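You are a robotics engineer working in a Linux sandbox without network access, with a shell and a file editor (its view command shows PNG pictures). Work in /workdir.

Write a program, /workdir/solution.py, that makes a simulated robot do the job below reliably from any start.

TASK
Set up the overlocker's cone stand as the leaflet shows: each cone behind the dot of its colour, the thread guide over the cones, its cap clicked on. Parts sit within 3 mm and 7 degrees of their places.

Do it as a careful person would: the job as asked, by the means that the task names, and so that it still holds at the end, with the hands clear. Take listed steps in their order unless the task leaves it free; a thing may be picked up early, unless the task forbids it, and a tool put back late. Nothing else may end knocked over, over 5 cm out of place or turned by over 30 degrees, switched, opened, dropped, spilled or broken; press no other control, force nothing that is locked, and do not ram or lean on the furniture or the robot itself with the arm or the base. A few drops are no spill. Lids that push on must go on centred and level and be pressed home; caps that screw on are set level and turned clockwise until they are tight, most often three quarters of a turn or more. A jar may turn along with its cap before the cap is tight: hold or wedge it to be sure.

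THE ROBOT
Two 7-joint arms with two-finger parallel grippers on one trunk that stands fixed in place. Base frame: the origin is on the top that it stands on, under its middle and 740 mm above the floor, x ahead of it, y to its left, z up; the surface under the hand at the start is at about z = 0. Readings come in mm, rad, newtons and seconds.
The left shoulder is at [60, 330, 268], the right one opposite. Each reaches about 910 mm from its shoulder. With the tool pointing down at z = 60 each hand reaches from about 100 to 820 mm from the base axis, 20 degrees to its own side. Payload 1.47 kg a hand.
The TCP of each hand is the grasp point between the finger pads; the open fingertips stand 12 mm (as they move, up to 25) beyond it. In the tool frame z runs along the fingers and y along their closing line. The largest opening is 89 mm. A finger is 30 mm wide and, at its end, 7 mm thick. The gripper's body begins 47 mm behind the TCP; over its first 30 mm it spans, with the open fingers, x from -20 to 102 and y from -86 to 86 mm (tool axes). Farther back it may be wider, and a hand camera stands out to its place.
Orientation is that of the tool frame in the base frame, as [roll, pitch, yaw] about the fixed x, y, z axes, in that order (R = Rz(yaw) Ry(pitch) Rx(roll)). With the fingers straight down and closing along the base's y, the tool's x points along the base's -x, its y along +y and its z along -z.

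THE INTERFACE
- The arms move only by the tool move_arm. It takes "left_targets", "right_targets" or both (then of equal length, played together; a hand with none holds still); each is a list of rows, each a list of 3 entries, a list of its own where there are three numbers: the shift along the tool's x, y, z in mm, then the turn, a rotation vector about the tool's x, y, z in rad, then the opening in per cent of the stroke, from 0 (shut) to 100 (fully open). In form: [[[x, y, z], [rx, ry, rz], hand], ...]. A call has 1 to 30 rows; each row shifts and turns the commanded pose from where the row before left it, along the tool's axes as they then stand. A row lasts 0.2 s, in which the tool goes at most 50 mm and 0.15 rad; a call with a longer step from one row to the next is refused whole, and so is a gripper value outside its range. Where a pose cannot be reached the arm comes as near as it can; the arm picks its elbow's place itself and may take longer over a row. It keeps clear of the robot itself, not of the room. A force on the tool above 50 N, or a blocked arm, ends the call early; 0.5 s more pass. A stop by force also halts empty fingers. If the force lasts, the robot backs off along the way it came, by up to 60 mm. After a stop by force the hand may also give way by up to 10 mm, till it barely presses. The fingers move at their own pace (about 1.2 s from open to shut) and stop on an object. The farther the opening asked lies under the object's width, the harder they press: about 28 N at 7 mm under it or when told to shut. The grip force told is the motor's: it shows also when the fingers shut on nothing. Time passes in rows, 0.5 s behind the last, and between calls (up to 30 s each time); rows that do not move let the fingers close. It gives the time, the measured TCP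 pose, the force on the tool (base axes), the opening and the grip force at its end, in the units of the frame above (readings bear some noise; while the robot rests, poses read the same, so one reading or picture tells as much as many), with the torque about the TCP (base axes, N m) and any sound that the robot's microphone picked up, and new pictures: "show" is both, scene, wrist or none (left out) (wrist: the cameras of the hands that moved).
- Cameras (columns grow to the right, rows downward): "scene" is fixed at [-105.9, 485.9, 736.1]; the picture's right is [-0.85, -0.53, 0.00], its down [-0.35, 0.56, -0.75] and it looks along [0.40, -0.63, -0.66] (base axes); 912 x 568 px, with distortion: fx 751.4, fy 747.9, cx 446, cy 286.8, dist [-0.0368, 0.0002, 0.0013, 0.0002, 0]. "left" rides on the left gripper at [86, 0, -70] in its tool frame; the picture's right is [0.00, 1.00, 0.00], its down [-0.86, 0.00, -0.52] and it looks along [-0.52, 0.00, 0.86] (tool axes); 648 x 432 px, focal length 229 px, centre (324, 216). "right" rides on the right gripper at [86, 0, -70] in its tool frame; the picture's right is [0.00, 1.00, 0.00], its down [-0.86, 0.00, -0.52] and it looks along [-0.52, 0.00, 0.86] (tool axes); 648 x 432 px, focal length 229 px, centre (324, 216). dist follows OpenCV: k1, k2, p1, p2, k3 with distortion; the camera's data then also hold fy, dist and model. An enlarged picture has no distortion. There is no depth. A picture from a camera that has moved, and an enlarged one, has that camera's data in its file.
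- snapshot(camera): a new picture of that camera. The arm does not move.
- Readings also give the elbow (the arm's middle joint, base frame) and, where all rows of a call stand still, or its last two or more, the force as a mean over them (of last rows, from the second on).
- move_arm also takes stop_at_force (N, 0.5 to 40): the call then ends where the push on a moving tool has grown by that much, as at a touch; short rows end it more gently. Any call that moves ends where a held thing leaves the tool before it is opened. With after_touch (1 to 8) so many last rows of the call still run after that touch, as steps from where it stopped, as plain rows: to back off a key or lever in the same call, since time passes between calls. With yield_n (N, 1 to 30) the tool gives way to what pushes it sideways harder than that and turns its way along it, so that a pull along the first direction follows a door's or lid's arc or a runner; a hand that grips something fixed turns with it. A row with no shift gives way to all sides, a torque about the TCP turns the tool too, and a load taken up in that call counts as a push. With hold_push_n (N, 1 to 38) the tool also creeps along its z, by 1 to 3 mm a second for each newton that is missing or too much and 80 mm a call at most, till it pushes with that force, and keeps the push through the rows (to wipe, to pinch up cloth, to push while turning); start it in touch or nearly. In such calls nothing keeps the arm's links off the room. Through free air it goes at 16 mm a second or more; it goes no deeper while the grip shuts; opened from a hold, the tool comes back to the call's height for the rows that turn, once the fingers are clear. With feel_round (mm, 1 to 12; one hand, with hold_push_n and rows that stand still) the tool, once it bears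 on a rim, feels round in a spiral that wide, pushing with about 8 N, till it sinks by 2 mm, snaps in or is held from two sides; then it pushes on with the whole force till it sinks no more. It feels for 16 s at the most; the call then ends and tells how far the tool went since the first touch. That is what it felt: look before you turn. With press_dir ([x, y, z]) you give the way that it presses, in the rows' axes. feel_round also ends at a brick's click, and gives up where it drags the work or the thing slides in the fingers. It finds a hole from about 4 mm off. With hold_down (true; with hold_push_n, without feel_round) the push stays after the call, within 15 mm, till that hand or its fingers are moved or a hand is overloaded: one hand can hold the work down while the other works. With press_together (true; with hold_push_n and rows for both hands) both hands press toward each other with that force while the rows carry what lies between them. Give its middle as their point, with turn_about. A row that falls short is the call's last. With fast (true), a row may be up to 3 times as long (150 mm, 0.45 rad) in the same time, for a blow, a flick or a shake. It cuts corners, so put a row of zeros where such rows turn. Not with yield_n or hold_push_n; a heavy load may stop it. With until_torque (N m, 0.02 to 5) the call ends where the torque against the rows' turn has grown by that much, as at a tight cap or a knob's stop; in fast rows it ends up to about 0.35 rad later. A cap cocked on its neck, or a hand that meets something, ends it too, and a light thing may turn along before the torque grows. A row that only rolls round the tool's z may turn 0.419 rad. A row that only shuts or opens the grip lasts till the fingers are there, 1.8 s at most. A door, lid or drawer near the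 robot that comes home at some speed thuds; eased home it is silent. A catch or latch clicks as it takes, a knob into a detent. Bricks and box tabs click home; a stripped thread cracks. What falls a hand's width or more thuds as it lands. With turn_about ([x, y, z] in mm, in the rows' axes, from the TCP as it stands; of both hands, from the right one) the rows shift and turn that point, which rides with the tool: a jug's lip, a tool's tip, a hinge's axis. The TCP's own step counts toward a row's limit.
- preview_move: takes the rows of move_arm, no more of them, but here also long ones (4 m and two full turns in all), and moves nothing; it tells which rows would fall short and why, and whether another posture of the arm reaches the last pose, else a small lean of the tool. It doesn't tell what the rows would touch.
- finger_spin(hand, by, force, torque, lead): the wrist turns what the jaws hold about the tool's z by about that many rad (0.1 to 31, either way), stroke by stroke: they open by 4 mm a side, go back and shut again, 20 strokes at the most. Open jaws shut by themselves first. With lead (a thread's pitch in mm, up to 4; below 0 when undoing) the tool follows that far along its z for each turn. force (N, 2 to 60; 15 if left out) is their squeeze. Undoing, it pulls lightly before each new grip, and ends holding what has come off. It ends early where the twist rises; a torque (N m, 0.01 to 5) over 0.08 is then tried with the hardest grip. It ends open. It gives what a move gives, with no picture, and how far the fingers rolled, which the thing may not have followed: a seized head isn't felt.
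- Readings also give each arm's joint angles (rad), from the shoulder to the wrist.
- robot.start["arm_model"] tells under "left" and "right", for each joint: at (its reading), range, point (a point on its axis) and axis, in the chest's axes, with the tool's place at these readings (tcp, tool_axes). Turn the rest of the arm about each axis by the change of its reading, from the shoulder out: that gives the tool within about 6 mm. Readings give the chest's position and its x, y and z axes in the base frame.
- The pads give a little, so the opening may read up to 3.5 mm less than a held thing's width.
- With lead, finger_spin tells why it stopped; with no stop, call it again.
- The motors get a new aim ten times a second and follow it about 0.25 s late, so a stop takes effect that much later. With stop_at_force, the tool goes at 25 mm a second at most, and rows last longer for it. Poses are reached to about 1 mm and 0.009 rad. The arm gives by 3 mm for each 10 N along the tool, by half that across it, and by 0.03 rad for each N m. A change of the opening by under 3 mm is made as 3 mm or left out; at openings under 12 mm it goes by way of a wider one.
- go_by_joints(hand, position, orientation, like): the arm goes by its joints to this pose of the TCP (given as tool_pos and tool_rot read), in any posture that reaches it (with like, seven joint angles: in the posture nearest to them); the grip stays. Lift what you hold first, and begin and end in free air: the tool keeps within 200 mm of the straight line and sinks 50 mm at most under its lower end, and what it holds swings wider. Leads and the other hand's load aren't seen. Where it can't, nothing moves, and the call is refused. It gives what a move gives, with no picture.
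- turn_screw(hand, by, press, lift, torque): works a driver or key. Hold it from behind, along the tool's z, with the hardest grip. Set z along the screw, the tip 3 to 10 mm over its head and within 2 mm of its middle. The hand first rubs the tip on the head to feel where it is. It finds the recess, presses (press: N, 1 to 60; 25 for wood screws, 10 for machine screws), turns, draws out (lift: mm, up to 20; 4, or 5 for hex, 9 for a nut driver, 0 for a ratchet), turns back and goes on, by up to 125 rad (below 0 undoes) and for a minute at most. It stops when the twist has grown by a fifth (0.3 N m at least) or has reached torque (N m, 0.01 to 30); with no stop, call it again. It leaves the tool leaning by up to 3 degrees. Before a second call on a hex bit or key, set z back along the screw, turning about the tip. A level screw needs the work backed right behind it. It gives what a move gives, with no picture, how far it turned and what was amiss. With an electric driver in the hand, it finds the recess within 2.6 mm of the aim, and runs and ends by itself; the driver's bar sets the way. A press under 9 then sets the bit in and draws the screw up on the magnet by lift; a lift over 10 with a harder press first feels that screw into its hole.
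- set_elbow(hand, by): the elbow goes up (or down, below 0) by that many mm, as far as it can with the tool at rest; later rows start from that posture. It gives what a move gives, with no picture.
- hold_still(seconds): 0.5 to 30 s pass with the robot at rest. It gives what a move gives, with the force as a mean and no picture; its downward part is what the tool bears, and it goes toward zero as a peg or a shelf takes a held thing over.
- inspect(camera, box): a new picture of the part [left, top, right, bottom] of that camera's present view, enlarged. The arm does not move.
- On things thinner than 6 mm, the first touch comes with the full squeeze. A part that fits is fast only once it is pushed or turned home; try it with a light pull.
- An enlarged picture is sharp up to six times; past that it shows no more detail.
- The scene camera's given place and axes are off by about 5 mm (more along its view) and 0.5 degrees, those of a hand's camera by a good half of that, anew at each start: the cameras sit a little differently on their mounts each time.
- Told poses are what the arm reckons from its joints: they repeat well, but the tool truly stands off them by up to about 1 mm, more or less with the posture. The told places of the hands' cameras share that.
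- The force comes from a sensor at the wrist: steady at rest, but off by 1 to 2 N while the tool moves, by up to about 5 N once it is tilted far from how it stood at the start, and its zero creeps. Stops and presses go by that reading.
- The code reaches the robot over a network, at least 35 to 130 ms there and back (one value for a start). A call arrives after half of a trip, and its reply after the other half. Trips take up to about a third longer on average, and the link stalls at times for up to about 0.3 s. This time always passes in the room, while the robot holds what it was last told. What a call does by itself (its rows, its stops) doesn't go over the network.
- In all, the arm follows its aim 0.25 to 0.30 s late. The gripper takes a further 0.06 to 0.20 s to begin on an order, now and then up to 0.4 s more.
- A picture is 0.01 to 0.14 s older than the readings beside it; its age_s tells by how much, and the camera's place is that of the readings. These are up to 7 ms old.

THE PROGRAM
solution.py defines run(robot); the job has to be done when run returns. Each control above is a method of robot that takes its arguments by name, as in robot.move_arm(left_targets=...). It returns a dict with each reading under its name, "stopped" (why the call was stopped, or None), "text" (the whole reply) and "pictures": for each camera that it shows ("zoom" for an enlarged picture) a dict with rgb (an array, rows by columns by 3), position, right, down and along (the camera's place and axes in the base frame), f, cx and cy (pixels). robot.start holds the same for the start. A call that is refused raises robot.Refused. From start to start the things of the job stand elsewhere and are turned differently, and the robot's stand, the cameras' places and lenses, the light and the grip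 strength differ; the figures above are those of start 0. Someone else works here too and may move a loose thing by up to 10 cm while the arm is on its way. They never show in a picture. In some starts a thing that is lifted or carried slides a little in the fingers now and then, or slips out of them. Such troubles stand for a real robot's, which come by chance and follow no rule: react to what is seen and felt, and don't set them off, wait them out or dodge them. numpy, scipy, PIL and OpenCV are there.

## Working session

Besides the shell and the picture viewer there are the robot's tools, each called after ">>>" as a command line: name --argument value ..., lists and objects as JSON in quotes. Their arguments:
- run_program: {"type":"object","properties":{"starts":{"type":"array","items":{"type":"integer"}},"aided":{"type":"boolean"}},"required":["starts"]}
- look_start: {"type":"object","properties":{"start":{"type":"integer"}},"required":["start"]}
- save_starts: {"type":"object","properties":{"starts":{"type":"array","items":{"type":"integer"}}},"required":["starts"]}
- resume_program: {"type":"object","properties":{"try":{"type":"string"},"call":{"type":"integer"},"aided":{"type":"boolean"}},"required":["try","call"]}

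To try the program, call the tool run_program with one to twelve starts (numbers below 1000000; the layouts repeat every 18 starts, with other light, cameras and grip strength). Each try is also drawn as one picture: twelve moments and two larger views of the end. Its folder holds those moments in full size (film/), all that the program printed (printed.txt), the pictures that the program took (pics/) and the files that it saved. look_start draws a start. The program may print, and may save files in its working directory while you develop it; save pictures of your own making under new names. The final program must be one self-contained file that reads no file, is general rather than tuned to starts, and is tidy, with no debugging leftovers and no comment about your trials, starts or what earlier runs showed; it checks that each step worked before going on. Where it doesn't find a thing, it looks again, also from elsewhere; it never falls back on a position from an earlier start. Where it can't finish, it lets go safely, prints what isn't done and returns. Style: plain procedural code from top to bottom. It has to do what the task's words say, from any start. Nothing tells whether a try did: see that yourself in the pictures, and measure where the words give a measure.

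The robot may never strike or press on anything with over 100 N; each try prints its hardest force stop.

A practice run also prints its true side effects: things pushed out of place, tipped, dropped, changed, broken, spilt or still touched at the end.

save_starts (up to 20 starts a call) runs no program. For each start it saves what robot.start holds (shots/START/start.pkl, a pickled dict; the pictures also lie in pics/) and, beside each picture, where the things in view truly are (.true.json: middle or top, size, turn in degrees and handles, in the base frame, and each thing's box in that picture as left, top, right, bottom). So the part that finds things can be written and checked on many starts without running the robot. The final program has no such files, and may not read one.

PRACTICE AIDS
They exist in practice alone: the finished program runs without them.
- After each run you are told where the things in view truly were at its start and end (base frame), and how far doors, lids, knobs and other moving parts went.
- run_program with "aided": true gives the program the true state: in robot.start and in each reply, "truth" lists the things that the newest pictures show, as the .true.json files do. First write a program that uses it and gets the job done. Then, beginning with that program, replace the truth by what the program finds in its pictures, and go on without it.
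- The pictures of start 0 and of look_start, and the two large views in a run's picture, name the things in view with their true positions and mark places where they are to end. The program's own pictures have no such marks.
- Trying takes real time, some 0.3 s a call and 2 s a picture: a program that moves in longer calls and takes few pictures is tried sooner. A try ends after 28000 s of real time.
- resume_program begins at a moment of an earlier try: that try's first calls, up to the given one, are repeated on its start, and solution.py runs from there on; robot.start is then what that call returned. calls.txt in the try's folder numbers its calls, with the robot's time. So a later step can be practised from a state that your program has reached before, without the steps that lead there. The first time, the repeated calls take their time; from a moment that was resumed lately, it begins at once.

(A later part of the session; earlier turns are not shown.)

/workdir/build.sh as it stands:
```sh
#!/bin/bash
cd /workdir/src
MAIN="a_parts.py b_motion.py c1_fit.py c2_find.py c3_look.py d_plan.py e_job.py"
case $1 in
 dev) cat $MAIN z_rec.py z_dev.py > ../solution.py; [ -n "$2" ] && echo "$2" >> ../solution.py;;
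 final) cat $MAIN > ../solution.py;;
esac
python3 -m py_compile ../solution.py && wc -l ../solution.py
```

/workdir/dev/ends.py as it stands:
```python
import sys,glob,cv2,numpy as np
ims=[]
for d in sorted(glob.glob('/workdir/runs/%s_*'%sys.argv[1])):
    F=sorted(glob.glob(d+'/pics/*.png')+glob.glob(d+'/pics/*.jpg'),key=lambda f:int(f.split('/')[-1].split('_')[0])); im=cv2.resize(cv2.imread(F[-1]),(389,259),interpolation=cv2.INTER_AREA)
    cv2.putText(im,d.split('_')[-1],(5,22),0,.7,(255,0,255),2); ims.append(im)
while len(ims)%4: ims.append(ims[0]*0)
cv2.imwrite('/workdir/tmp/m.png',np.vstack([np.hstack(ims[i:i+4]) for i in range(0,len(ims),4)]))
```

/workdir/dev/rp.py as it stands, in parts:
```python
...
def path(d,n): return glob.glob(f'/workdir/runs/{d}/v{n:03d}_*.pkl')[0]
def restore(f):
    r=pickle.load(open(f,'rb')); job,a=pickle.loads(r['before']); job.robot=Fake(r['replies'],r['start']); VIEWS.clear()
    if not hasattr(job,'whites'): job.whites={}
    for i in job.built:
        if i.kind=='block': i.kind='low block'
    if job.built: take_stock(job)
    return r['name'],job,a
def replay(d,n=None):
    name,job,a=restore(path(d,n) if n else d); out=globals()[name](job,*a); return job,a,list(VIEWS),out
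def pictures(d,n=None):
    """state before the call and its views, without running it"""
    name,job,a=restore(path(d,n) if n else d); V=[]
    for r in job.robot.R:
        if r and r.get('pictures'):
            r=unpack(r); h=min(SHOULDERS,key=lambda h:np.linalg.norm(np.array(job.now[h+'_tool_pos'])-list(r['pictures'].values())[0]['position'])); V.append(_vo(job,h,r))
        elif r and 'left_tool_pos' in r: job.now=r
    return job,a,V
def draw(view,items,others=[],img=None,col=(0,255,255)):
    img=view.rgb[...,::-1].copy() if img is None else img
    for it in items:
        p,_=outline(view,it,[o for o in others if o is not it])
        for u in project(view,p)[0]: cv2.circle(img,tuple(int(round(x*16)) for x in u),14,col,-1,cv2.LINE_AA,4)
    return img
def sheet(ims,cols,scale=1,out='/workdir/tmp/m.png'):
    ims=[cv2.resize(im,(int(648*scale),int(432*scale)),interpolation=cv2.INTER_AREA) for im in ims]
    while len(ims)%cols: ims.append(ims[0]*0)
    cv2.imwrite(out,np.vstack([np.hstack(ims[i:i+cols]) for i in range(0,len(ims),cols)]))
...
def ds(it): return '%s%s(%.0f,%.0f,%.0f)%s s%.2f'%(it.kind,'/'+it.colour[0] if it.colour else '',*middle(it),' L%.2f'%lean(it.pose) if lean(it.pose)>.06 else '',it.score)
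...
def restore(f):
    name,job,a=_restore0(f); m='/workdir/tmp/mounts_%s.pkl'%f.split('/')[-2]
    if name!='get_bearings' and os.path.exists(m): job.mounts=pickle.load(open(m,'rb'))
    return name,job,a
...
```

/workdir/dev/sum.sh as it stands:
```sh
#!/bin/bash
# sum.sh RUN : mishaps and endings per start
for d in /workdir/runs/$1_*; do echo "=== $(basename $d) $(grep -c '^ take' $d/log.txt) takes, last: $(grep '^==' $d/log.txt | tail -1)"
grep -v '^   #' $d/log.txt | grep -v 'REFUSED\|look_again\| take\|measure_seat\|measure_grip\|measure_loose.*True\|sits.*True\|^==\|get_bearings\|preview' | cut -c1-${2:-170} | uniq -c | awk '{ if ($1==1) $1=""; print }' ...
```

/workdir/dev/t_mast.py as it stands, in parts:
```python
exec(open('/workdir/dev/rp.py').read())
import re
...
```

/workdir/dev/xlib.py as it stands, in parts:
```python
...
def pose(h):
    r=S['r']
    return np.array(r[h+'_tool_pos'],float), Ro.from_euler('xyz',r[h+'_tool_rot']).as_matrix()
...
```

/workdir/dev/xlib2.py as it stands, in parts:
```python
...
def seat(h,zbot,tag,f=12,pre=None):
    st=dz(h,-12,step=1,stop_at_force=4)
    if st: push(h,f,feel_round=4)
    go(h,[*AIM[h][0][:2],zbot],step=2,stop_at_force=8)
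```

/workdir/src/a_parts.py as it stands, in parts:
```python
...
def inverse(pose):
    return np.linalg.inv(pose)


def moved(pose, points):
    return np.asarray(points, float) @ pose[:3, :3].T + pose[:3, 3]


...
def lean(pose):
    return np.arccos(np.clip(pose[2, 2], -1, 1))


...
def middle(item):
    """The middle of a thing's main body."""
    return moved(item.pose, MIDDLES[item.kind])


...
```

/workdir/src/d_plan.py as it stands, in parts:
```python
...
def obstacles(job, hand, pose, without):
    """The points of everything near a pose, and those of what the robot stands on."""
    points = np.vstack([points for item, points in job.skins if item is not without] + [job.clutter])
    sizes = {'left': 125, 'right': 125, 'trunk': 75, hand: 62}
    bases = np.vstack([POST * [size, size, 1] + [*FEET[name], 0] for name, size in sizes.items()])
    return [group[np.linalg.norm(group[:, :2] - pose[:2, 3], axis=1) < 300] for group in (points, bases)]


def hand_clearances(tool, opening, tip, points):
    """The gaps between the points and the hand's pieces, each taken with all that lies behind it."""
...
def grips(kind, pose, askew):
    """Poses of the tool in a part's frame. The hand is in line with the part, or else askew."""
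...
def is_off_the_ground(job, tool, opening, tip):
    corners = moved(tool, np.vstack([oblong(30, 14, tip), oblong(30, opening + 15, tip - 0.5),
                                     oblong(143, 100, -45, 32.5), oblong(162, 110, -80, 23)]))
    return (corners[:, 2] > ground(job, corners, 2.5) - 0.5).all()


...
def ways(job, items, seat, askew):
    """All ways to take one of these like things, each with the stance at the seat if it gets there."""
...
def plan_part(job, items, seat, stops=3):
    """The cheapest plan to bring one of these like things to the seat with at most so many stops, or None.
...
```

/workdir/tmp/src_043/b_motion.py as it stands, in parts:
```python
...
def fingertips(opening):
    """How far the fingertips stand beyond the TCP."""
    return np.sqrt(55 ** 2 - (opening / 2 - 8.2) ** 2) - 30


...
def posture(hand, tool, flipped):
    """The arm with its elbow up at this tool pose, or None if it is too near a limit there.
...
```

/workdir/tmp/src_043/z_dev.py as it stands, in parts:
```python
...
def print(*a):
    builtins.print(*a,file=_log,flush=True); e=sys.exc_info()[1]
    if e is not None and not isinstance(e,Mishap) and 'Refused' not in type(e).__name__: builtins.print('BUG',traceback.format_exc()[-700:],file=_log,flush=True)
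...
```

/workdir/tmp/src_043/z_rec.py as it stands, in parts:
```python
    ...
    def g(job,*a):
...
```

```bash
cd /workdir && export OMP_NUM_THREADS=1 OPENBLAS_NUM_THREADS=1 && sed -n '/v021/,$p' runs/045_start5/log.txt | grep -v "^   #" | cut -c1-210; sed -n '/v021/,$p' runs/045_start14/log.txt | grep -v "^   #" | cut -c1-210 | head -4; python3 - <<'EOF'
exec(open('dev/rp.py').read())
ims=[]
job,a,V,out=replay('045_start5',23); g=a[1]; print(ds(g),g.pose[:3,3])
ims+=[draw(v,[g]) for v in V[:3]]
t=time.time(); print(plan_part(job,[g],job.seat) is not None,time.time()-t)
job,a,V=pictures('045_start14',21); ims+=[V[i].rgb[...,::-1].copy() for i in (0,3,6)]
sheet(ims,3,0.9)
EOF
```

```text
  v021 look_around [14s] +guide(414,-201,23) L0.12 s0.56
 take guide(414,-201,23) L0.12 s0.56 right cost 24 flip False put toollean 0.12 pitch 0.00 
  v022 look_again [0s] 
  v023 measure_loose [1s] guide(416,-202,26) s0.69 d [ 0.5 -0.4 -3.9] r [-5.3 14.9  0.3] True
  v024 survey [25s] +guide(287,-171,36) s0.35
 take guide(287,-171,36) s0.35 right cost 50 flip True put toollean 0.00 pitch 0.00 
  v025 look_again [6s] +guide(196,-161,47) L0.12 s0.49
  v026 measure_loose [5s] guide(278,-170,60) L0.18 s0.21 d [ 8.6  0.8 32.5] r [ -2.3 -17.6   3. ] False
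guide 1: it is not where it was seen
  v027 look_around [1s] 
 take guide(196,-161,47) L0.12 s0.49 right cost 52 flip True put toollean 0.12 pitch -0.00 
  v028 look_again [0s] 
  v029 measure_loose [5s] guide(193,-161,32) L0.20 s0.37 d [-4.3 -1.3 -9.6] r [-11.2  -9.4   0.6] False
guide 1: it is not where it was seen
  v030 look_around [23s] 
  v031 survey [21s] +guide(414,-202,14) s0.41
 take guide(414,-202,14) s0.41 right cost 46 flip True put toollean 0.01 pitch -0.00 
  v032 look_again [1s] 
  v033 measure_loose [13s] guide(411,-202,34) L0.23 s0.30 d [-4.7  1.4  9.4] r [ 8.1 21.2  1.1] False
guide 1: it is not where it was seen
  v034 look_around [9s] 
  v035 survey [31s] +guide(400,-202,26) s0.33
 take guide(400,-202,26) s0.33 right cost 43 flip False put toollean 0.00 pitch -0.00 
  v036 look_again [6s] 
  v037 measure_loose [2s] guide(416,-201,25) s0.65 d [15.8  0.1  0. ] r [-4.4 -2.5 -1.7] True
  v038 measure_grip [0s] d [-1.1  0.   0.3] r [ 0.7 -3.6 -0.5] s0.57
  v039 measure_seat [0s] d [-1.7  0.7 -0. ] r [-0.2 -0.2 -0.3] s['0.70']
  v040 sits [0s] guide(250,-200,244) L0.10 s0.56 d [-5.5 -0.6  0. ] r [-0.1 -9.6 -0. ] True
The cone stand is set up.
  v021 look_around [1s] 
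  v022 survey [20s] +guide(422,-90,25) L0.14 s0.55
 take guide(422,-90,25) L0.14 s0.55 left cost 29 flip False put toollean 0.14 pitch -0.00 
  v023 look_again [0s] 
guide(416,-202,26) s0.69 [ 465.3 -201.1   18.9]
False 0.6292376518249512
```

View /workdir/tmp/m.png

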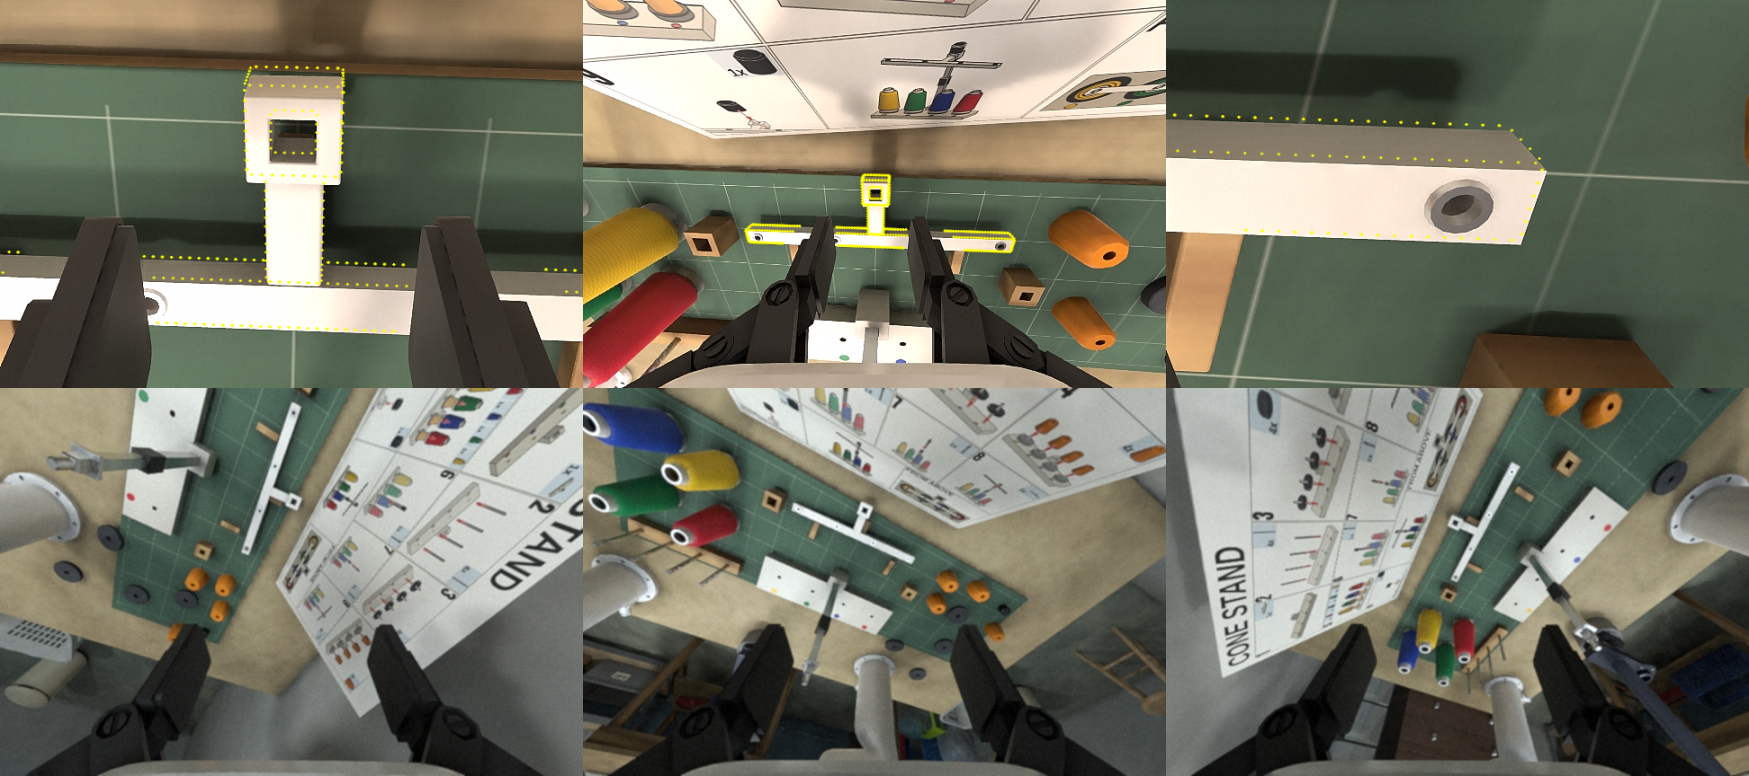

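```bash
cd /workdir && export OMP_NUM_THREADS=1 OPENBLAS_NUM_THREADS=1 && python3 - <<'EOF'
exec(open('dev/rp.py').read())
job,a,V,out=replay('045_start5',23); g=a[1]; print(ds(g),g.pose,lean(g.pose),job.wall,job.seat[:3,3],len(job.barred))
print([ds(i) for i in job.things if np.linalg.norm(middle(i)-middle(g))<150],[ds(i) for i in job.built])
print(job.clutter[job.clutter[:,2]<1][[0,-1]])
for ask in (False,True):
    W=ways(job,[g],job.seat,ask); print(ask,[(round(p.cost),p.hand,p.stops) for p in W])
points,bases=obstacles(job,'right',g.pose,g)
for grip in grips('guide',g.pose,False):
    tool=g.pose@grip
    x,y,z=moved(inverse(g.pose),points).T; off=np.hypot(x,y)-11; P=points[~(off<9)]
    print(grip[:3,3],[bool(posture('right',tool,f)) for f in (0,1)],hand_clearances(tool,28,fingertips(22),P),is_off_the_ground(job,tool,28,fingertips(22)))
    d=np.array([hand_clearances(tool,28,fingertips(22),p[None]).min() for p in P]); print(P[d<2][:5])
_,job,a=restore(path('045_start14',21)); print([ds(i) for i in job.things if i.kind=='guide'])
EOF
grep -n "look_again" runs/045_start14/log.txt
```

```text
guide(416,-202,26) s0.69 [[   1.    -0.     0.   465.3]
 [   0.     1.     0.  -201.1]
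 [  -0.     0.     1.    18.9]
 [   0.     0.     0.     1. ]] 0.04426980907995932 738.0 [ 307.9 -200.5  244.4] 0
['guide(416,-202,26) s0.69'] ['mat(332,-201,4) s0.44', 'plate(250,-200,20) s0.68', 'rack(232,95,19) s0.55', 'tall block(406,-35,24) s0.47', 'low block(356,-356,21) s0.64', 'rests(436,-199,15) s0.00', 'thick mast(308,-200,85) s0.75', 'thin mast(308,-201,198) s0.74']
[[ 538.8 -483.8   -2.8]
 [ 503.8  -39.7   -0.6]]
False []
True [(92, 'right', np.int64(1)), (92, 'right', np.int64(1)), (81, 'right', np.int64(1)), (81, 'right', np.int64(1)), (93, 'right', np.int64(1)), (94, 'right', np.int64(1)), (95, 'right', np.int64(1))]
[-0.   0.  26.9] [False, True] [10.3 13.8 41.8 60.7 52.1 43.9] True
[]
[ 0.  -0.  26.9] [True, False] [10.3 13.8 41.8 60.7  0.   5.5] True
[[ 568.4 -244.2   94.1]
 [ 567.5 -232.2   94.2]
 [ 566.5 -220.2   94.2]
 [ 565.6 -208.2   94.3]
 [ 564.6 -196.2   94.4]]
[-0.   0.  16.9] [False, True] [10.  10.2 32.  51.7 51.6 39.3] True
[]
[ 0.  -0.  16.9] [True, False] [10.  10.2 32.  51.7  0.   0. ] True
[[ 560.3 -244.2   78.2]
 [ 568.4 -244.2   94.1]
 [ 559.4 -232.2   78.2]
 [ 567.5 -232.2   94.2]
 [ 558.4 -220.2   78.3]]
['guide(307,-73,53) L0.27 s0.52']
39:  v002 look_again [0s] -cone/y(410,158,60) s0.49
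65:  v009 look_again [0s] 
91:  v016 look_again [0s] 
111:  v019 look_again [6s] +guide(307,-73,53) L0.27 s0.52
147:  v023 look_again [0s] 
```

```bash
cd /workdir && ./build.sh dev 'LIMIT=900'
```

```text
2154 ../solution.py
```

>>> run_program --starts '[207,210,212,214,215,216,217,218]'

```text
start 207: the program ran to its end; ended at 941 s after 638 calls; force stops 0; side effects: none; picture: runs/046_start207/film.png
truly, at the start (base frame, mm): spool pin middle [232.0, 173.0, 59.0], turned -90.0 degrees; felt cushion middle [196.0, -405.0, 14.0], turned 7.0 degrees; cone holder middle [332.0, -415.0, 28.0], turned -90.0 degrees; yellow overlock cone middle [422.0, 45.0, 65.0], turned -90.0 degrees; spool pin middle [232.0, 121.0, 59.0], turned -90.0 degrees; felt cushion middle [124.0, -505.0, 5.0], turned 25.0 degrees; cone holder middle [406.0, -510.0, 28.0], turned -102.0 degrees; green overlock cone middle [322.0, 145.0, 65.0], turned -90.0 degrees; spool pin middle [232.0, 69.0, 59.0], turned -90.0 degrees; cone holder middle [403.0, -375.0, 28.0], turned -5.0 degrees; blue overlock cone middle [422.0, 145.0, 65.0], turned -90.0 degrees; spool pin middle [232.0, 17.0, 59.0], turned -90.0 degrees; felt cushion middle [319.0, -634.0, 13.0], turned 118.0 degrees; cone holder middle [467.0, -592.0, 28.0], turned 10.0 degrees; red overlock cone middle [322.0, 45.0, 65.0], turned -90.0 degrees; thick mast middle [407.0, -35.0, 92.0], turned -90.0 degrees
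truly, at the end (base frame, mm): spool pin middle [257.0, -86.0, 63.0], turned -89.0 degrees; felt cushion middle [257.0, -314.0, 36.0], turned 27.0 degrees; cone holder middle [258.0, -238.0, 60.0], turned -90.0 degrees; yellow overlock cone middle [258.0, -86.0, 97.0], turned -90.0 degrees; spool pin middle [257.0, -162.0, 63.0], turned -99.0 degrees; felt cushion middle [257.0, -237.0, 36.0], turned 50.0 degrees; cone holder middle [257.0, -86.0, 60.0], turned -92.0 degrees; green overlock cone middle [257.0, -162.0, 97.0], turned -140.0 degrees; spool pin middle [257.0, -238.0, 63.0], turned 120.0 degrees; felt cushion middle [257.0, -87.0, 36.0], turned -95.0 degrees; cone holder middle [258.0, -315.0, 60.0], turned -65.0 degrees; blue overlock cone middle [257.0, -238.0, 97.0], turned -40.0 degrees; spool pin middle [257.0, -314.0, 63.0], turned -119.0 degrees; felt cushion middle [258.0, -162.0, 36.0], turned -175.0 degrees; red overlock cone middle [257.0, -314.0, 97.0], turned 148.0 degrees; thick mast middle [306.0, -199.0, 100.0], turned -180.0 degrees

start 210: the program ran to its end; ended at 1031 s after 735 calls; force stops 0; side effects: none; picture: runs/046_start210/film.png
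truly, at the start (base frame, mm): spool pin middle [232.0, 173.0, 59.0], turned -90.0 degrees; cone holder middle [319.0, -410.0, 28.0], turned -180.0 degrees; yellow overlock cone middle [439.0, 58.0, 65.0], turned 164.0 degrees; spool pin middle [232.0, 121.0, 59.0], turned -90.0 degrees; felt cushion middle [266.0, -497.0, 14.0], turned 109.0 degrees; cone holder middle [330.0, -629.0, 28.0], turned 42.0 degrees; green overlock cone middle [322.0, 145.0, 65.0], turned -90.0 degrees; spool pin middle [232.0, 69.0, 59.0], turned -90.0 degrees; felt cushion middle [139.0, -587.0, 5.0], turned 174.0 degrees; cone holder middle [441.0, -426.0, 28.0], turned 39.0 degrees; blue overlock cone middle [422.0, 145.0, 65.0], turned -90.0 degrees; spool pin middle [232.0, 17.0, 59.0], turned -90.0 degrees; felt cushion middle [350.0, -544.0, 14.0], turned 103.0 degrees; cone holder middle [424.0, -503.0, 28.0], turned -90.0 degrees; red overlock cone middle [341.0, 41.0, 65.0], turned 164.0 degrees; thick mast middle [407.0, -35.0, 92.0], turned -90.0 degrees
truly, at the end (base frame, mm): spool pin middle [257.0, -86.0, 63.0], turned -87.0 degrees; felt cushion middle [257.0, -314.0, 36.0], turned 27.0 degrees; cone holder middle [257.0, -239.0, 60.0], turned -170.0 degrees; yellow overlock cone middle [257.0, -87.0, 97.0], turned 173.0 degrees; spool pin middle [257.0, -162.0, 63.0], turned -102.0 degrees; felt cushion middle [258.0, -238.0, 36.0], turned -89.0 degrees; cone holder middle [258.0, -86.0, 60.0], turned 122.0 degrees; green overlock cone middle [257.0, -162.0, 97.0], turned -140.0 degrees; spool pin middle [257.0, -238.0, 63.0], turned -120.0 degrees; felt cushion middle [257.0, -85.0, 36.0], turned -18.0 degrees; cone holder middle [258.0, -314.0, 60.0],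 turned 20.0 degrees; blue overlock cone middle [257.0, -238.0, 97.0], turned -120.0 degrees; spool pin middle [257.0, -314.0, 63.0], turned -110.0 degrees; felt cushion middle [258.0, -162.0, 36.0], turned 32.0 degrees; cone holder middle [257.0, -161.0, 60.0], turned -40.0 degrees; red overlock cone middle [258.0, -315.0, 97.0], turned -138.0 degrees

start 212: the program ran to its end; ended at 1040 s after 682 calls; force stops 0; side effects: none; picture: runs/046_start212/film.png
truly, at the start (base frame, mm): spool pin middle [232.0, 273.0, 59.0], turned -90.0 degrees; felt cushion middle [179.0, -328.0, 11.0], turned 115.0 degrees; cone holder middle [363.0, -331.0, 28.0], turned 105.0 degrees; yellow overlock cone middle [410.0, 158.0, 65.0], turned -67.0 degrees; spool pin middle [232.0, 221.0, 59.0], turned -90.0 degrees; felt cushion middle [97.0, -467.0, 5.0], turned 52.0 degrees; cone holder middle [362.0, -519.0, 28.0], turned 127.0 degrees; green overlock cone middle [322.0, 245.0, 65.0], turned -90.0 degrees; spool pin middle [232.0, 169.0, 59.0], turned -90.0 degrees; felt cushion middle [247.0, -450.0, 14.0], turned -18.0 degrees; cone holder middle [424.0, -315.0, 28.0], turned -90.0 degrees; blue overlock cone middle [422.0, 245.0, 65.0], turned -90.0 degrees; spool pin middle [232.0, 117.0, 59.0], turned -90.0 degrees; felt cushion middle [354.0, -407.0, 14.0], turned -111.0 degrees; cone holder middle [437.0, -392.0, 28.0], turned 116.0 degrees; red overlock cone middle [322.0, 145.0, 65.0], turned -90.0 degrees
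truly, at the end (base frame, mm): felt cushion middle [257.0, -214.0, 36.0], turned 63.0 degrees; yellow overlock cone middle [257.0, 14.0, 97.0], turned -86.0 degrees; felt cushion middle [257.0, -138.0, 36.0], turned 17.0 degrees; green overlock cone middle [258.0, -63.0, 97.0], turned -140.0 degrees; felt cushion middle [257.0, -62.0, 36.0], turned 107.0 degrees; blue overlock cone middle [258.0, -139.0, 97.0], turned 157.0 degrees; felt cushion middle [257.0, 14.0, 36.0], turned -50.0 degrees; red overlock cone middle [257.0, -214.0, 97.0], turned -130.0 degrees; thick mast middle [306.0, -100.0, 100.0], turned 180.0 degrees; thin mast middle [302.0, -99.0, 212.0], turned -90.0 degrees; thread guide middle [277.0, -99.0, 250.0], turned -90.0 degrees; mast cap middle [299.0, -99.0, 268.0], turned -21.0 degrees

start 214: the program ran to its end; ended at 863 s after 620 calls; force stops 0; side effects: none; picture: runs/046_start214/film.png
truly, at the start (base frame, mm): spool pin middle [232.0, 323.0, 59.0], turned -90.0 degrees; felt cushion middle [266.0, -258.0, 14.0], turned -168.0 degrees; cone holder middle [443.0, -216.0, 28.0], turned 165.0 degrees; yellow overlock cone middle [408.0, 208.0, 65.0], turned -176.0 degrees; spool pin middle [232.0, 271.0, 59.0], turned -90.0 degrees; felt cushion middle [210.0, -349.0, 14.0], turned 140.0 degrees; cone holder middle [324.0, -461.0, 28.0], turned -2.0 degrees; green overlock cone middle [308.0, 308.0, 65.0], turned -2.0 degrees; spool pin middle [232.0, 219.0, 59.0], turned -90.0 degrees; felt cushion middle [215.0, -446.0, 14.0], turned 169.0 degrees; cone holder middle [427.0, -283.0, 28.0], turned 96.0 degrees; blue overlock cone middle [402.0, 301.0, 65.0], turned -84.0 degrees; spool pin middle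 [232.0, 167.0, 59.0], turned -90.0 degrees; felt cushion middle [332.0, -353.0, 14.0], turned -90.0 degrees; cone holder middle [461.0, -380.0, 28.0], turned 44.0 degrees; red overlock cone middle [322.0, 195.0, 65.0], turned -90.0 degrees
truly, at the end (base frame, mm): felt cushion middle [257.0, -164.0, 36.0], turned -161.0 degrees; yellow overlock cone middle [258.0, 65.0, 97.0], turned 164.0 degrees; felt cushion middle [257.0, -88.0, 36.0], turned 61.0 degrees; green overlock cone middle [258.0, -13.0, 97.0], turned -82.0 degrees; felt cushion middle [258.0, -12.0, 36.0], turned -99.0 degrees; blue overlock cone middle [258.0, -90.0, 97.0], turned 146.0 degrees; felt cushion middle [257.0, 65.0, 36.0], turned -46.0 degrees; red overlock cone middle [258.0, -166.0, 97.0], turned 170.0 degrees; thick mast middle [306.0, -50.0, 100.0], turned -180.0 degrees; thin mast middle [302.0, -49.0, 212.0], turned -90.0 degrees; thread guide middle [277.0, -49.0, 250.0], turned -90.0 degrees; mast cap middle [299.0, -49.0, 268.0], turned 37.0 degrees

start 215: the program ran to its end; ended at 991 s after 665 calls; force stops 0; side effects: none; picture: runs/046_start215/film.png
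truly, at the start (base frame, mm): spool pin middle [232.0, 173.0, 59.0], turned -90.0 degrees; felt cushion middle [184.0, -417.0, 12.0], turned 154.0 degrees; cone holder middle [332.0, -415.0, 28.0], turned -90.0 degrees; yellow overlock cone middle [422.0, 45.0, 65.0], turned -90.0 degrees; spool pin middle [232.0, 121.0, 59.0], turned -90.0 degrees; felt cushion middle [120.0, -595.0, 5.0], turned 39.0 degrees; cone holder middle [332.0, -591.0, 28.0], turned -90.0 degrees; green overlock cone middle [322.0, 162.0, 65.0], turned 32.0 degrees; spool pin middle [232.0, 69.0, 59.0], turned -90.0 degrees; felt cushion middle [247.0, -549.0, 14.0], turned 142.0 degrees; cone holder middle [395.0, -437.0, 28.0], turned -179.0 degrees; blue overlock cone middle [422.0, 145.0, 65.0], turned -90.0 degrees; spool pin middle [232.0, 17.0, 59.0], turned -90.0 degrees; felt cushion middle [332.0, -503.0, 14.0], turned -90.0 degrees; cone holder middle [482.0, -512.0, 26.0], turned 57.0 degrees; red overlock cone middle [331.0, 64.0, 65.0], turned 25.0 degrees
truly, at the end (base frame, mm): spool pin middle [257.0, -162.0, 63.0], turned -89.0 degrees; felt cushion middle [257.0, -314.0, 36.0], turned 103.0 degrees; cone holder middle [258.0, -238.0, 60.0], turned -90.0 degrees; yellow overlock cone middle [257.0, -86.0, 97.0], turned -80.0 degrees; spool pin middle [257.0, -86.0, 63.0], turned -161.0 degrees; felt cushion middle [257.0, -86.0, 36.0], turned 140.0 degrees; cone holder middle [258.0, -85.0, 60.0], turned 0.0 degrees; green overlock cone middle [256.0, -161.0, 97.0], turned 112.0 degrees; spool pin middle [257.0, -238.0, 63.0], turned -119.0 degrees; felt cushion middle [257.0, -162.0, 36.0], turned 102.0 degrees; cone holder middle [257.0, -161.0, 60.0], turned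 -29.0 degrees; blue overlock cone middle [257.0, -240.0, 97.0], turned -120.0 degrees; spool pin middle [257.0, -314.0, 63.0], turned -110.0 degrees; felt cushion middle [257.0, -238.0, 36.0], turned 51.0 degrees; cone holder middle [257.0, -314.0, 60.0], turned 155.0 degrees; red overlock cone middle [258.0, -313.0, 97.0], turned 5.0 degrees

start 216: the program ran to its end; ended at 1071 s after 720 calls; force stops 0; side effects: none; picture: runs/046_start216/film.png
truly, at the start (base frame, mm): spool pin middle [182.0, 173.0, 59.0], turned -90.0 degrees; felt cushion middle [29.0, -429.0, 5.0], turned -20.0 degrees; cone holder middle [282.0, -415.0, 28.0], turned -90.0 degrees; yellow overlock cone middle [372.0, 45.0, 65.0], turned -90.0 degrees; spool pin middle [182.0, 121.0, 59.0], turned -90.0 degrees; felt cushion middle [39.0, -582.0, 5.0], turned 136.0 degrees; cone holder middle [327.0, -611.0, 28.0], turned -95.0 degrees; green overlock cone middle [272.0, 145.0, 65.0], turned -90.0 degrees; spool pin middle [182.0, 69.0, 59.0], turned -90.0 degrees; cone holder middle [353.0, -419.0, 28.0], turned -76.0 degrees; blue overlock cone middle [372.0, 145.0, 65.0], turned -90.0 degrees; spool pin middle [182.0, 17.0, 59.0], turned -90.0 degrees; felt cushion middle [282.0, -503.0, 14.0], turned -90.0 degrees; cone holder middle [350.0, -526.0, 28.0], turned -109.0 degrees; red overlock cone middle [272.0, 45.0, 65.0], turned -90.0 degrees; thick mast middle [357.0, -35.0, 92.0], turned -90.0 degrees
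truly, at the end (base frame, mm): spool pin middle [207.0, -86.0, 63.0], turned -170.0 degrees; felt cushion middle [207.0, -315.0, 36.0], turned -85.0 degrees; yellow overlock cone middle [208.0, -86.0, 97.0], turned -81.0 degrees; spool pin middle [207.0, -162.0, 63.0], turned -112.0 degrees; felt cushion middle [208.0, -162.0, 36.0], turned -24.0 degrees; green overlock cone middle [207.0, -163.0, 97.0], turned -120.0 degrees; felt cushion middle [207.0, -238.0, 36.0], turned 18.0 degrees; blue overlock cone middle [208.0, -236.0, 97.0], turned 139.0 degrees; felt cushion middle [207.0, -86.0, 36.0], turned 56.0 degrees; red overlock cone middle [209.0, -314.0, 97.0], turned -161.0 degrees; thick mast middle [256.0, -200.0, 100.0], turned -180.0 degrees; thin mast middle [252.0, -200.0, 212.0], turned -90.0 degrees; thread guide middle [227.0, -200.0, 250.0], turned -90.0 degrees; mast cap middle [250.0, -200.0, 268.0], turned -20.0 degrees

start 217: the program ran to its end; ended at 1021 s after 703 calls; force stops 0; side effects: none; picture: runs/046_start217/film.png
truly, at the start (base frame, mm): spool pin middle [182.0, 173.0, 59.0], turned -90.0 degrees; felt cushion middle [170.0, -639.0, 12.0], turned 140.0 degrees; cone holder middle [282.0, -415.0, 28.0], turned -90.0 degrees; yellow overlock cone middle [372.0, 45.0, 65.0], turned -90.0 degrees; spool pin middle [182.0, 121.0, 59.0], turned -90.0 degrees; felt cushion middle [190.0, -503.0, 14.0], turned -90.0 degrees; cone holder middle [276.0, -621.0, 28.0], turned -75.0 degrees; green overlock cone middle [272.0, 145.0, 65.0], turned -90.0 degrees; spool pin middle [182.0, 69.0, 59.0], turned -90.0 degrees; cone holder middle [390.0, -382.0, 28.0], turned -23.0 degrees; blue overlock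 cone middle [383.0, 143.0, 65.0], turned -63.0 degrees; spool pin middle [182.0, 17.0, 59.0], turned -90.0 degrees; felt cushion middle [314.0, -515.0, 14.0], turned 109.0 degrees; cone holder middle [414.0, -514.0, 28.0], turned -49.0 degrees; red overlock cone middle [272.0, 45.0, 65.0], turned -90.0 degrees; thick mast middle [357.0, -35.0, 92.0], turned -90.0 degrees
truly, at the end (base frame, mm): spool pin middle [207.0, -86.0, 63.0], turned -162.0 degrees; felt cushion middle [207.0, -313.0, 36.0], turned 108.0 degrees; yellow overlock cone middle [207.0, -86.0, 97.0], turned -80.0 degrees; spool pin middle [207.0, -162.0, 63.0], turned -110.0 degrees; felt cushion middle [208.0, -238.0, 36.0], turned 147.0 degrees; green overlock cone middle [208.0, -162.0, 97.0], turned -120.0 degrees; felt cushion middle [207.0, -161.0, 36.0], turned -115.0 degrees; blue overlock cone middle [207.0, -239.0, 97.0], turned -93.0 degrees; felt cushion middle [207.0, -85.0, 36.0], turned -11.0 degrees; red overlock cone middle [208.0, -314.0, 97.0], turned -170.0 degrees; thick mast middle [256.0, -200.0, 100.0], turned -180.0 degrees; thin mast middle [252.0, -200.0, 212.0], turned -90.0 degrees; thread guide middle [227.0, -200.0, 250.0], turned -90.0 degrees; mast cap middle [249.0, -200.0, 268.0], turned 36.0 degrees

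start 218: the program ran to its end; ended at 906 s after 653 calls; force stops 0; side effects: none; picture: runs/046_start218/film.png
truly, at the start (base frame, mm): spool pin middle [232.0, 323.0, 59.0], turned -90.0 degrees; felt cushion middle [201.0, -264.0, 14.0], turned -123.0 degrees; cone holder middle [332.0, -265.0, 28.0], turned -90.0 degrees; yellow overlock cone middle [422.0, 195.0, 65.0], turned -90.0 degrees; spool pin middle [232.0, 271.0, 59.0], turned -90.0 degrees; felt cushion middle [71.0, -427.0, 5.0], turned -59.0 degrees; cone holder middle [347.0, -450.0, 28.0], turned 148.0 degrees; green overlock cone middle [307.0, 289.0, 65.0], turned -173.0 degrees; spool pin middle [232.0, 219.0, 59.0], turned -90.0 degrees; felt cushion middle [260.0, -462.0, 14.0], turned 77.0 degrees; cone holder middle [401.0, -283.0, 28.0], turned -123.0 degrees; blue overlock cone middle [422.0, 295.0, 65.0], turned -90.0 degrees; spool pin middle [232.0, 167.0, 59.0], turned -90.0 degrees; felt cushion middle [332.0, -353.0, 14.0], turned -90.0 degrees; cone holder middle [468.0, -299.0, 28.0], turned 89.0 degrees; red overlock cone middle [322.0, 195.0, 65.0], turned -90.0 degrees
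truly, at the end (base frame, mm): felt cushion middle [257.0, -89.0, 36.0], turned -174.0 degrees; yellow overlock cone middle [258.0, 64.0, 97.0], turned -100.0 degrees; felt cushion middle [257.0, -164.0, 36.0], turned 172.0 degrees; green overlock cone middle [257.0, -13.0, 97.0], turned 137.0 degrees; felt cushion middle [257.0, -12.0, 36.0], turned 27.0 degrees; blue overlock cone middle [258.0, -89.0, 97.0], turned -70.0 degrees; felt cushion middle [257.0, 64.0, 36.0], turned -61.0 degrees; red overlock cone middle [257.0, -163.0, 97.0], turned -71.0 degrees; thick mast middle [306.0, -50.0, 100.0], turned 180.0 degrees; thin mast middle [302.0, -49.0, 212.0], turned -90.0 degrees; thread guide middle [277.0, -48.0, 250.0], turned -90.0 degrees; mast cap middle [299.0, -49.0, 268.0], turned -30.0 degrees
```

```bash
cd /workdir; export OMP_NUM_THREADS=1 OPENBLAS_NUM_THREADS=1; dev/sum.sh 046; grep snap runs/046_*/log.txt | tail -30; python3 dev/ends.py 046; cp -r src tmp/src_046; cat build.sh
```

```text
=== 046_start207 21 takes, last: == cap 0 real 1223 cpu 103
 The cone stand is set up.
=== 046_start210 25 takes, last: == cap 0 real 1374 cpu 136
 holder 1: the fingers did not close on it as they should
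 v062 look_around [2s] -holder(441,-426,28) s0.69 +holder(361,-428,28) s0.66
 cone 1: it slipped out of the fingers
 v070 look_around [7s] +cone/r(354,-51,35) L1.68 s0.56
 The cone stand is set up.
=== 046_start212 22 takes, last: == cap 0 real 1410 cpu 143
 felt 1: it slipped out of the fingers
 cone 2: the fingers did not close on it as they should
 v076 look_around [5s] -cone/b(422,244,60) s0.77 +cone/b(448,273,60) s0.76
 The cone stand is set up.
=== 046_start214 20 takes, last: == cap 0 real 1258 cpu 145
 The cone stand is set up.
=== 046_start215 22 takes, last: == cap 0 real 1372 cpu 127
 The cone stand is set up.
=== 046_start216 22 takes, last: == cap 0 real 1526 cpu 172
 The cone stand is set up.
=== 046_start217 23 takes, last: == cap 0 real 1295 cpu 123
 The cone stand is set up.
=== 046_start218 21 takes, last: == cap 0 real 1294 cpu 150
 The cone stand is set up.
runs/046_start207/log.txt:   #630 932s r m [ 299.7 -199.2  288.5] F [-0.9 -0.5  1.4] w 24.0 28.1 [5]  stopped in row 3 (right hand): touch; the  {'heard': 'snap'}
runs/046_start210/log.txt:   #727 1022s r m [ 299.6 -198.9  288. ] F [-0.3  0.1 -1.5] w 24.0 27.5 [5]  stopped in row 3 (right hand): touch; the  {'heard': 'snap'}
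runs/046_start212/log.txt:   #674 1031s r m [302.3 -98.  288.4] F [-0.3 -1.  15.9] w 23.9 27.2 [16]   {'heard': 'snap'}
runs/046_start214/log.txt:   #612 854s r m [301.9 -47.3 285.6] F [-0.3 -0.8 15.3] w 23.6 27.7 [16]   {'heard': 'snap'}
runs/046_start215/log.txt:   #657 980s r m [ 303.  -198.3  288.1] F [-0.8 -0.6 15.7] w 24.1 27.2 [16]   {'heard': 'snap'}
runs/046_start216/log.txt:   #712 1062s r m [ 251.6 -198.3  287.6] F [ 0.4 -0.5 14.4] w 24.0 27.9 [16]   {'heard': 'snap'}
runs/046_start217/log.txt:   #695 1012s r m [ 252.4 -199.1  287. ] F [-0.2 -0.7 15.8] w 23.9 27.9 [16]   {'heard': 'snap'}
runs/046_start218/log.txt:   #645 896s r m [303.3 -49.6 289.4] F [-1.1 -0.1 -1.4] w 24.1 25.0 [5]  stopped in row 3 (right hand): touch; the  {'heard': 'snap'}
#!/bin/bash
cd /workdir/src
MAIN="a_parts.py b_motion.py c1_fit.py c2_find.py c3_look.py d_plan.py e_job.py"
case $1 in
 dev) cat $MAIN z_rec.py z_dev.py > ../solution.py; [ -n "$2" ] && echo "$2" >> ../solution.py;;
 final) cat $MAIN > ../solution.py;;
esac
python3 -m py_compile ../solution.py && wc -l ../solution.py
```

View /workdir/tmp/m.png

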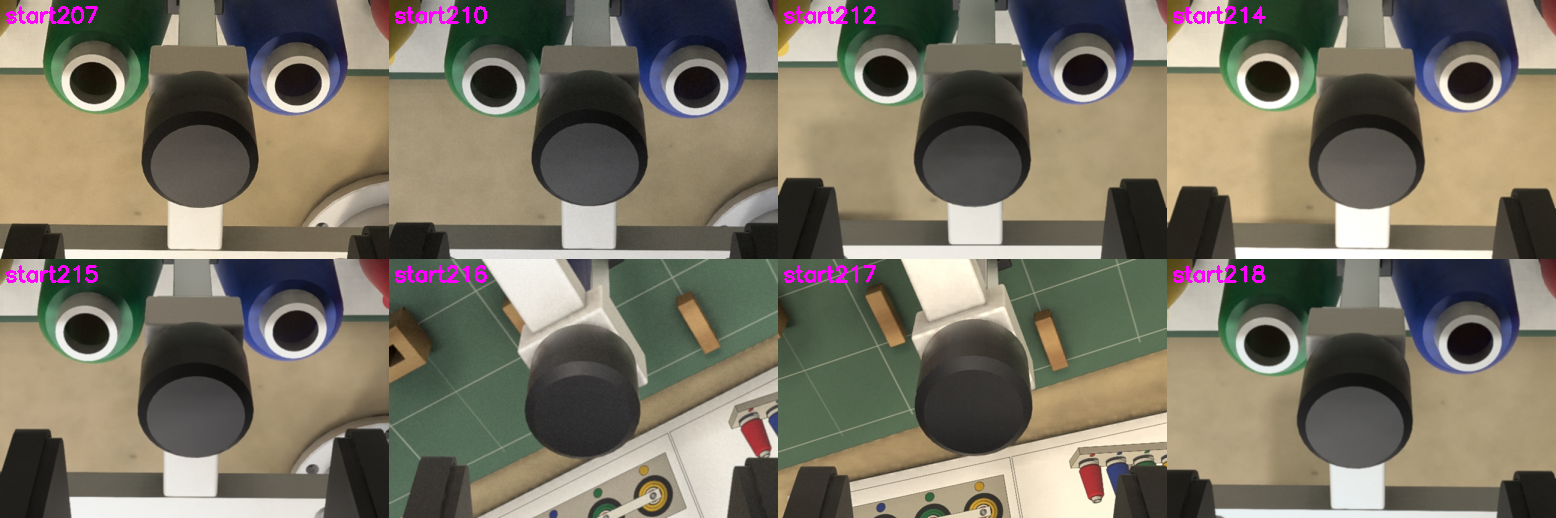

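```bash
cd /workdir; ./build.sh final; grep -n "open(\|pickle\|truth\|imwrite" solution.py | head; grep -n "#" solution.py | head -60
```

```text
2027 ../solution.py
22:# ---------------------------------------------------------------- poses
65:# ---------------------------------------------------------------- the parts
86:PLATE = 22.0                                # thickness of the stand's base plate
87:SLOTS = (-114.0, -38.0, 38.0, 114.0)        # the pins' places along the plate
88:DOT = -40.0                                 # from a pin to its coloured dot
89:SOCKET = 50.0                               # from the row of pins to the mast
90:RACK = (-78.0, -26.0, 26.0, 78.0)           # the pins' places along their rack
91:REST = 12.0                                 # the height of the rests that the guide comes on
92:DOUBTFUL = 0.45                             # a fit that scores less may be a shadow or a stain
95:# Each shape is a list of convex bodies from the bottom up, each with the edges on its end faces.
124:# How a part is handled. height: its length; sides: in how many ways it fits (0 if it is round);
125:# tips: where on it the fingertips go; width: what it measures there; waist and girth: the same when it
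126:# is found lying; widest: the most that a good grip reads; wide or narrow, and squeeze: the openings
127:# before and in the grip; depth: how far it slides from the mouth of its seat to the bottom; short: how
128:# far above the bottom it is let go; gaps: from how high over the mouth it is lined up.
129:# The thick mast is held under its collar, which cannot slide through the fingers.
153:FOOT = {'pin': 4, 'felt': 18, 'holder': 28, 'cone': 32,         # how high over the foot of what it rests on
155:SAG = np.array([-6, 0, 0, 0, -0.1, 0])      # how the guide's weight leans it within the play of the masts
212:# ---------------------------------------------------------------- moving the arms
221:BULGES = np.array([[90, 0, -80], [0, 65, -40], [0, -65, -40], [-37, 0, -110]])      # camera, knuckles, back
222:DOWN = turn(y=np.pi)                        # fingers straight down, closing along the base's y
446:# ---------------------------------------------------------------- fitting a shape to pictures
633:# ---------------------------------------------------------------- finding things by their colour
635:CELL = 3.0                                  # the table is searched in squares of this size
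637:# The lowest and the highest redness, blueness and brightness of each tint, against white.
656:# By how much a thing may be tipped over when it is at rest.
659:TOPS = {'pin': 100, 'thick mast': 165, 'thin mast': 89}         # the height of the face that shows upright steel
700:        if 'white' in tint:                     # burnt-out and very dim pixels have no hue to go by
782:        yaws = [heading(job.plate.pose)]        # the wooden stands lie square with the plate
842:        if item.kind == 'cone':                 # its tube is of another colour
1026:# ---------------------------------------------------------------- looking
1028:REACH = (-150, -1000), (800, 1000)          # the corners of the area that is searched
1029:OVERVIEW = {'right': (-1.25, -0.35, 0.55), 'left': (-0.75, 0.15)}       # bearings to look from
1382:# ---------------------------------------------------------------- choosing how to take and place a part
1404:    # lowest x, highest x, half width in y, front z
1418:    # The fingertips reach past the part's axis, but their corners stay off the ground both while it
1419:    # lies and while it stands. A cap that has rolled up to the mat is taken from above the mat's edge.
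1434:    # Where the guide lies clear of the ground, the fingers reach down past its block for a surer hold.
1437:    # What is hemmed in can also be lifted out: the guide by its bar or by half of its block, a stubby part by its
1438:    # upturned foot or its two ends.
1468:    # What a part rests on, or an upright one sits round, stays between the fingers.
1475:    # A round part that lies is taken with the closing line about level.
1674:# ---------------------------------------------------------------- taking and placing a part
1700:    # From close by, a cap that lies can look like one that stands; from high above it does not.
1715:    # The fingers feel for the ground beside a thing that lies on it.
1815:    # A hole in the plate is found by sliding. What stands on the plate would give way, and is felt for in separate touches.
1872:    # The guide's arm would hide the mast from the camera, so that look is from one side.
2005:# Each row is filled from the end that is farther from where its parts lie, so that nothing is carried over it.
```

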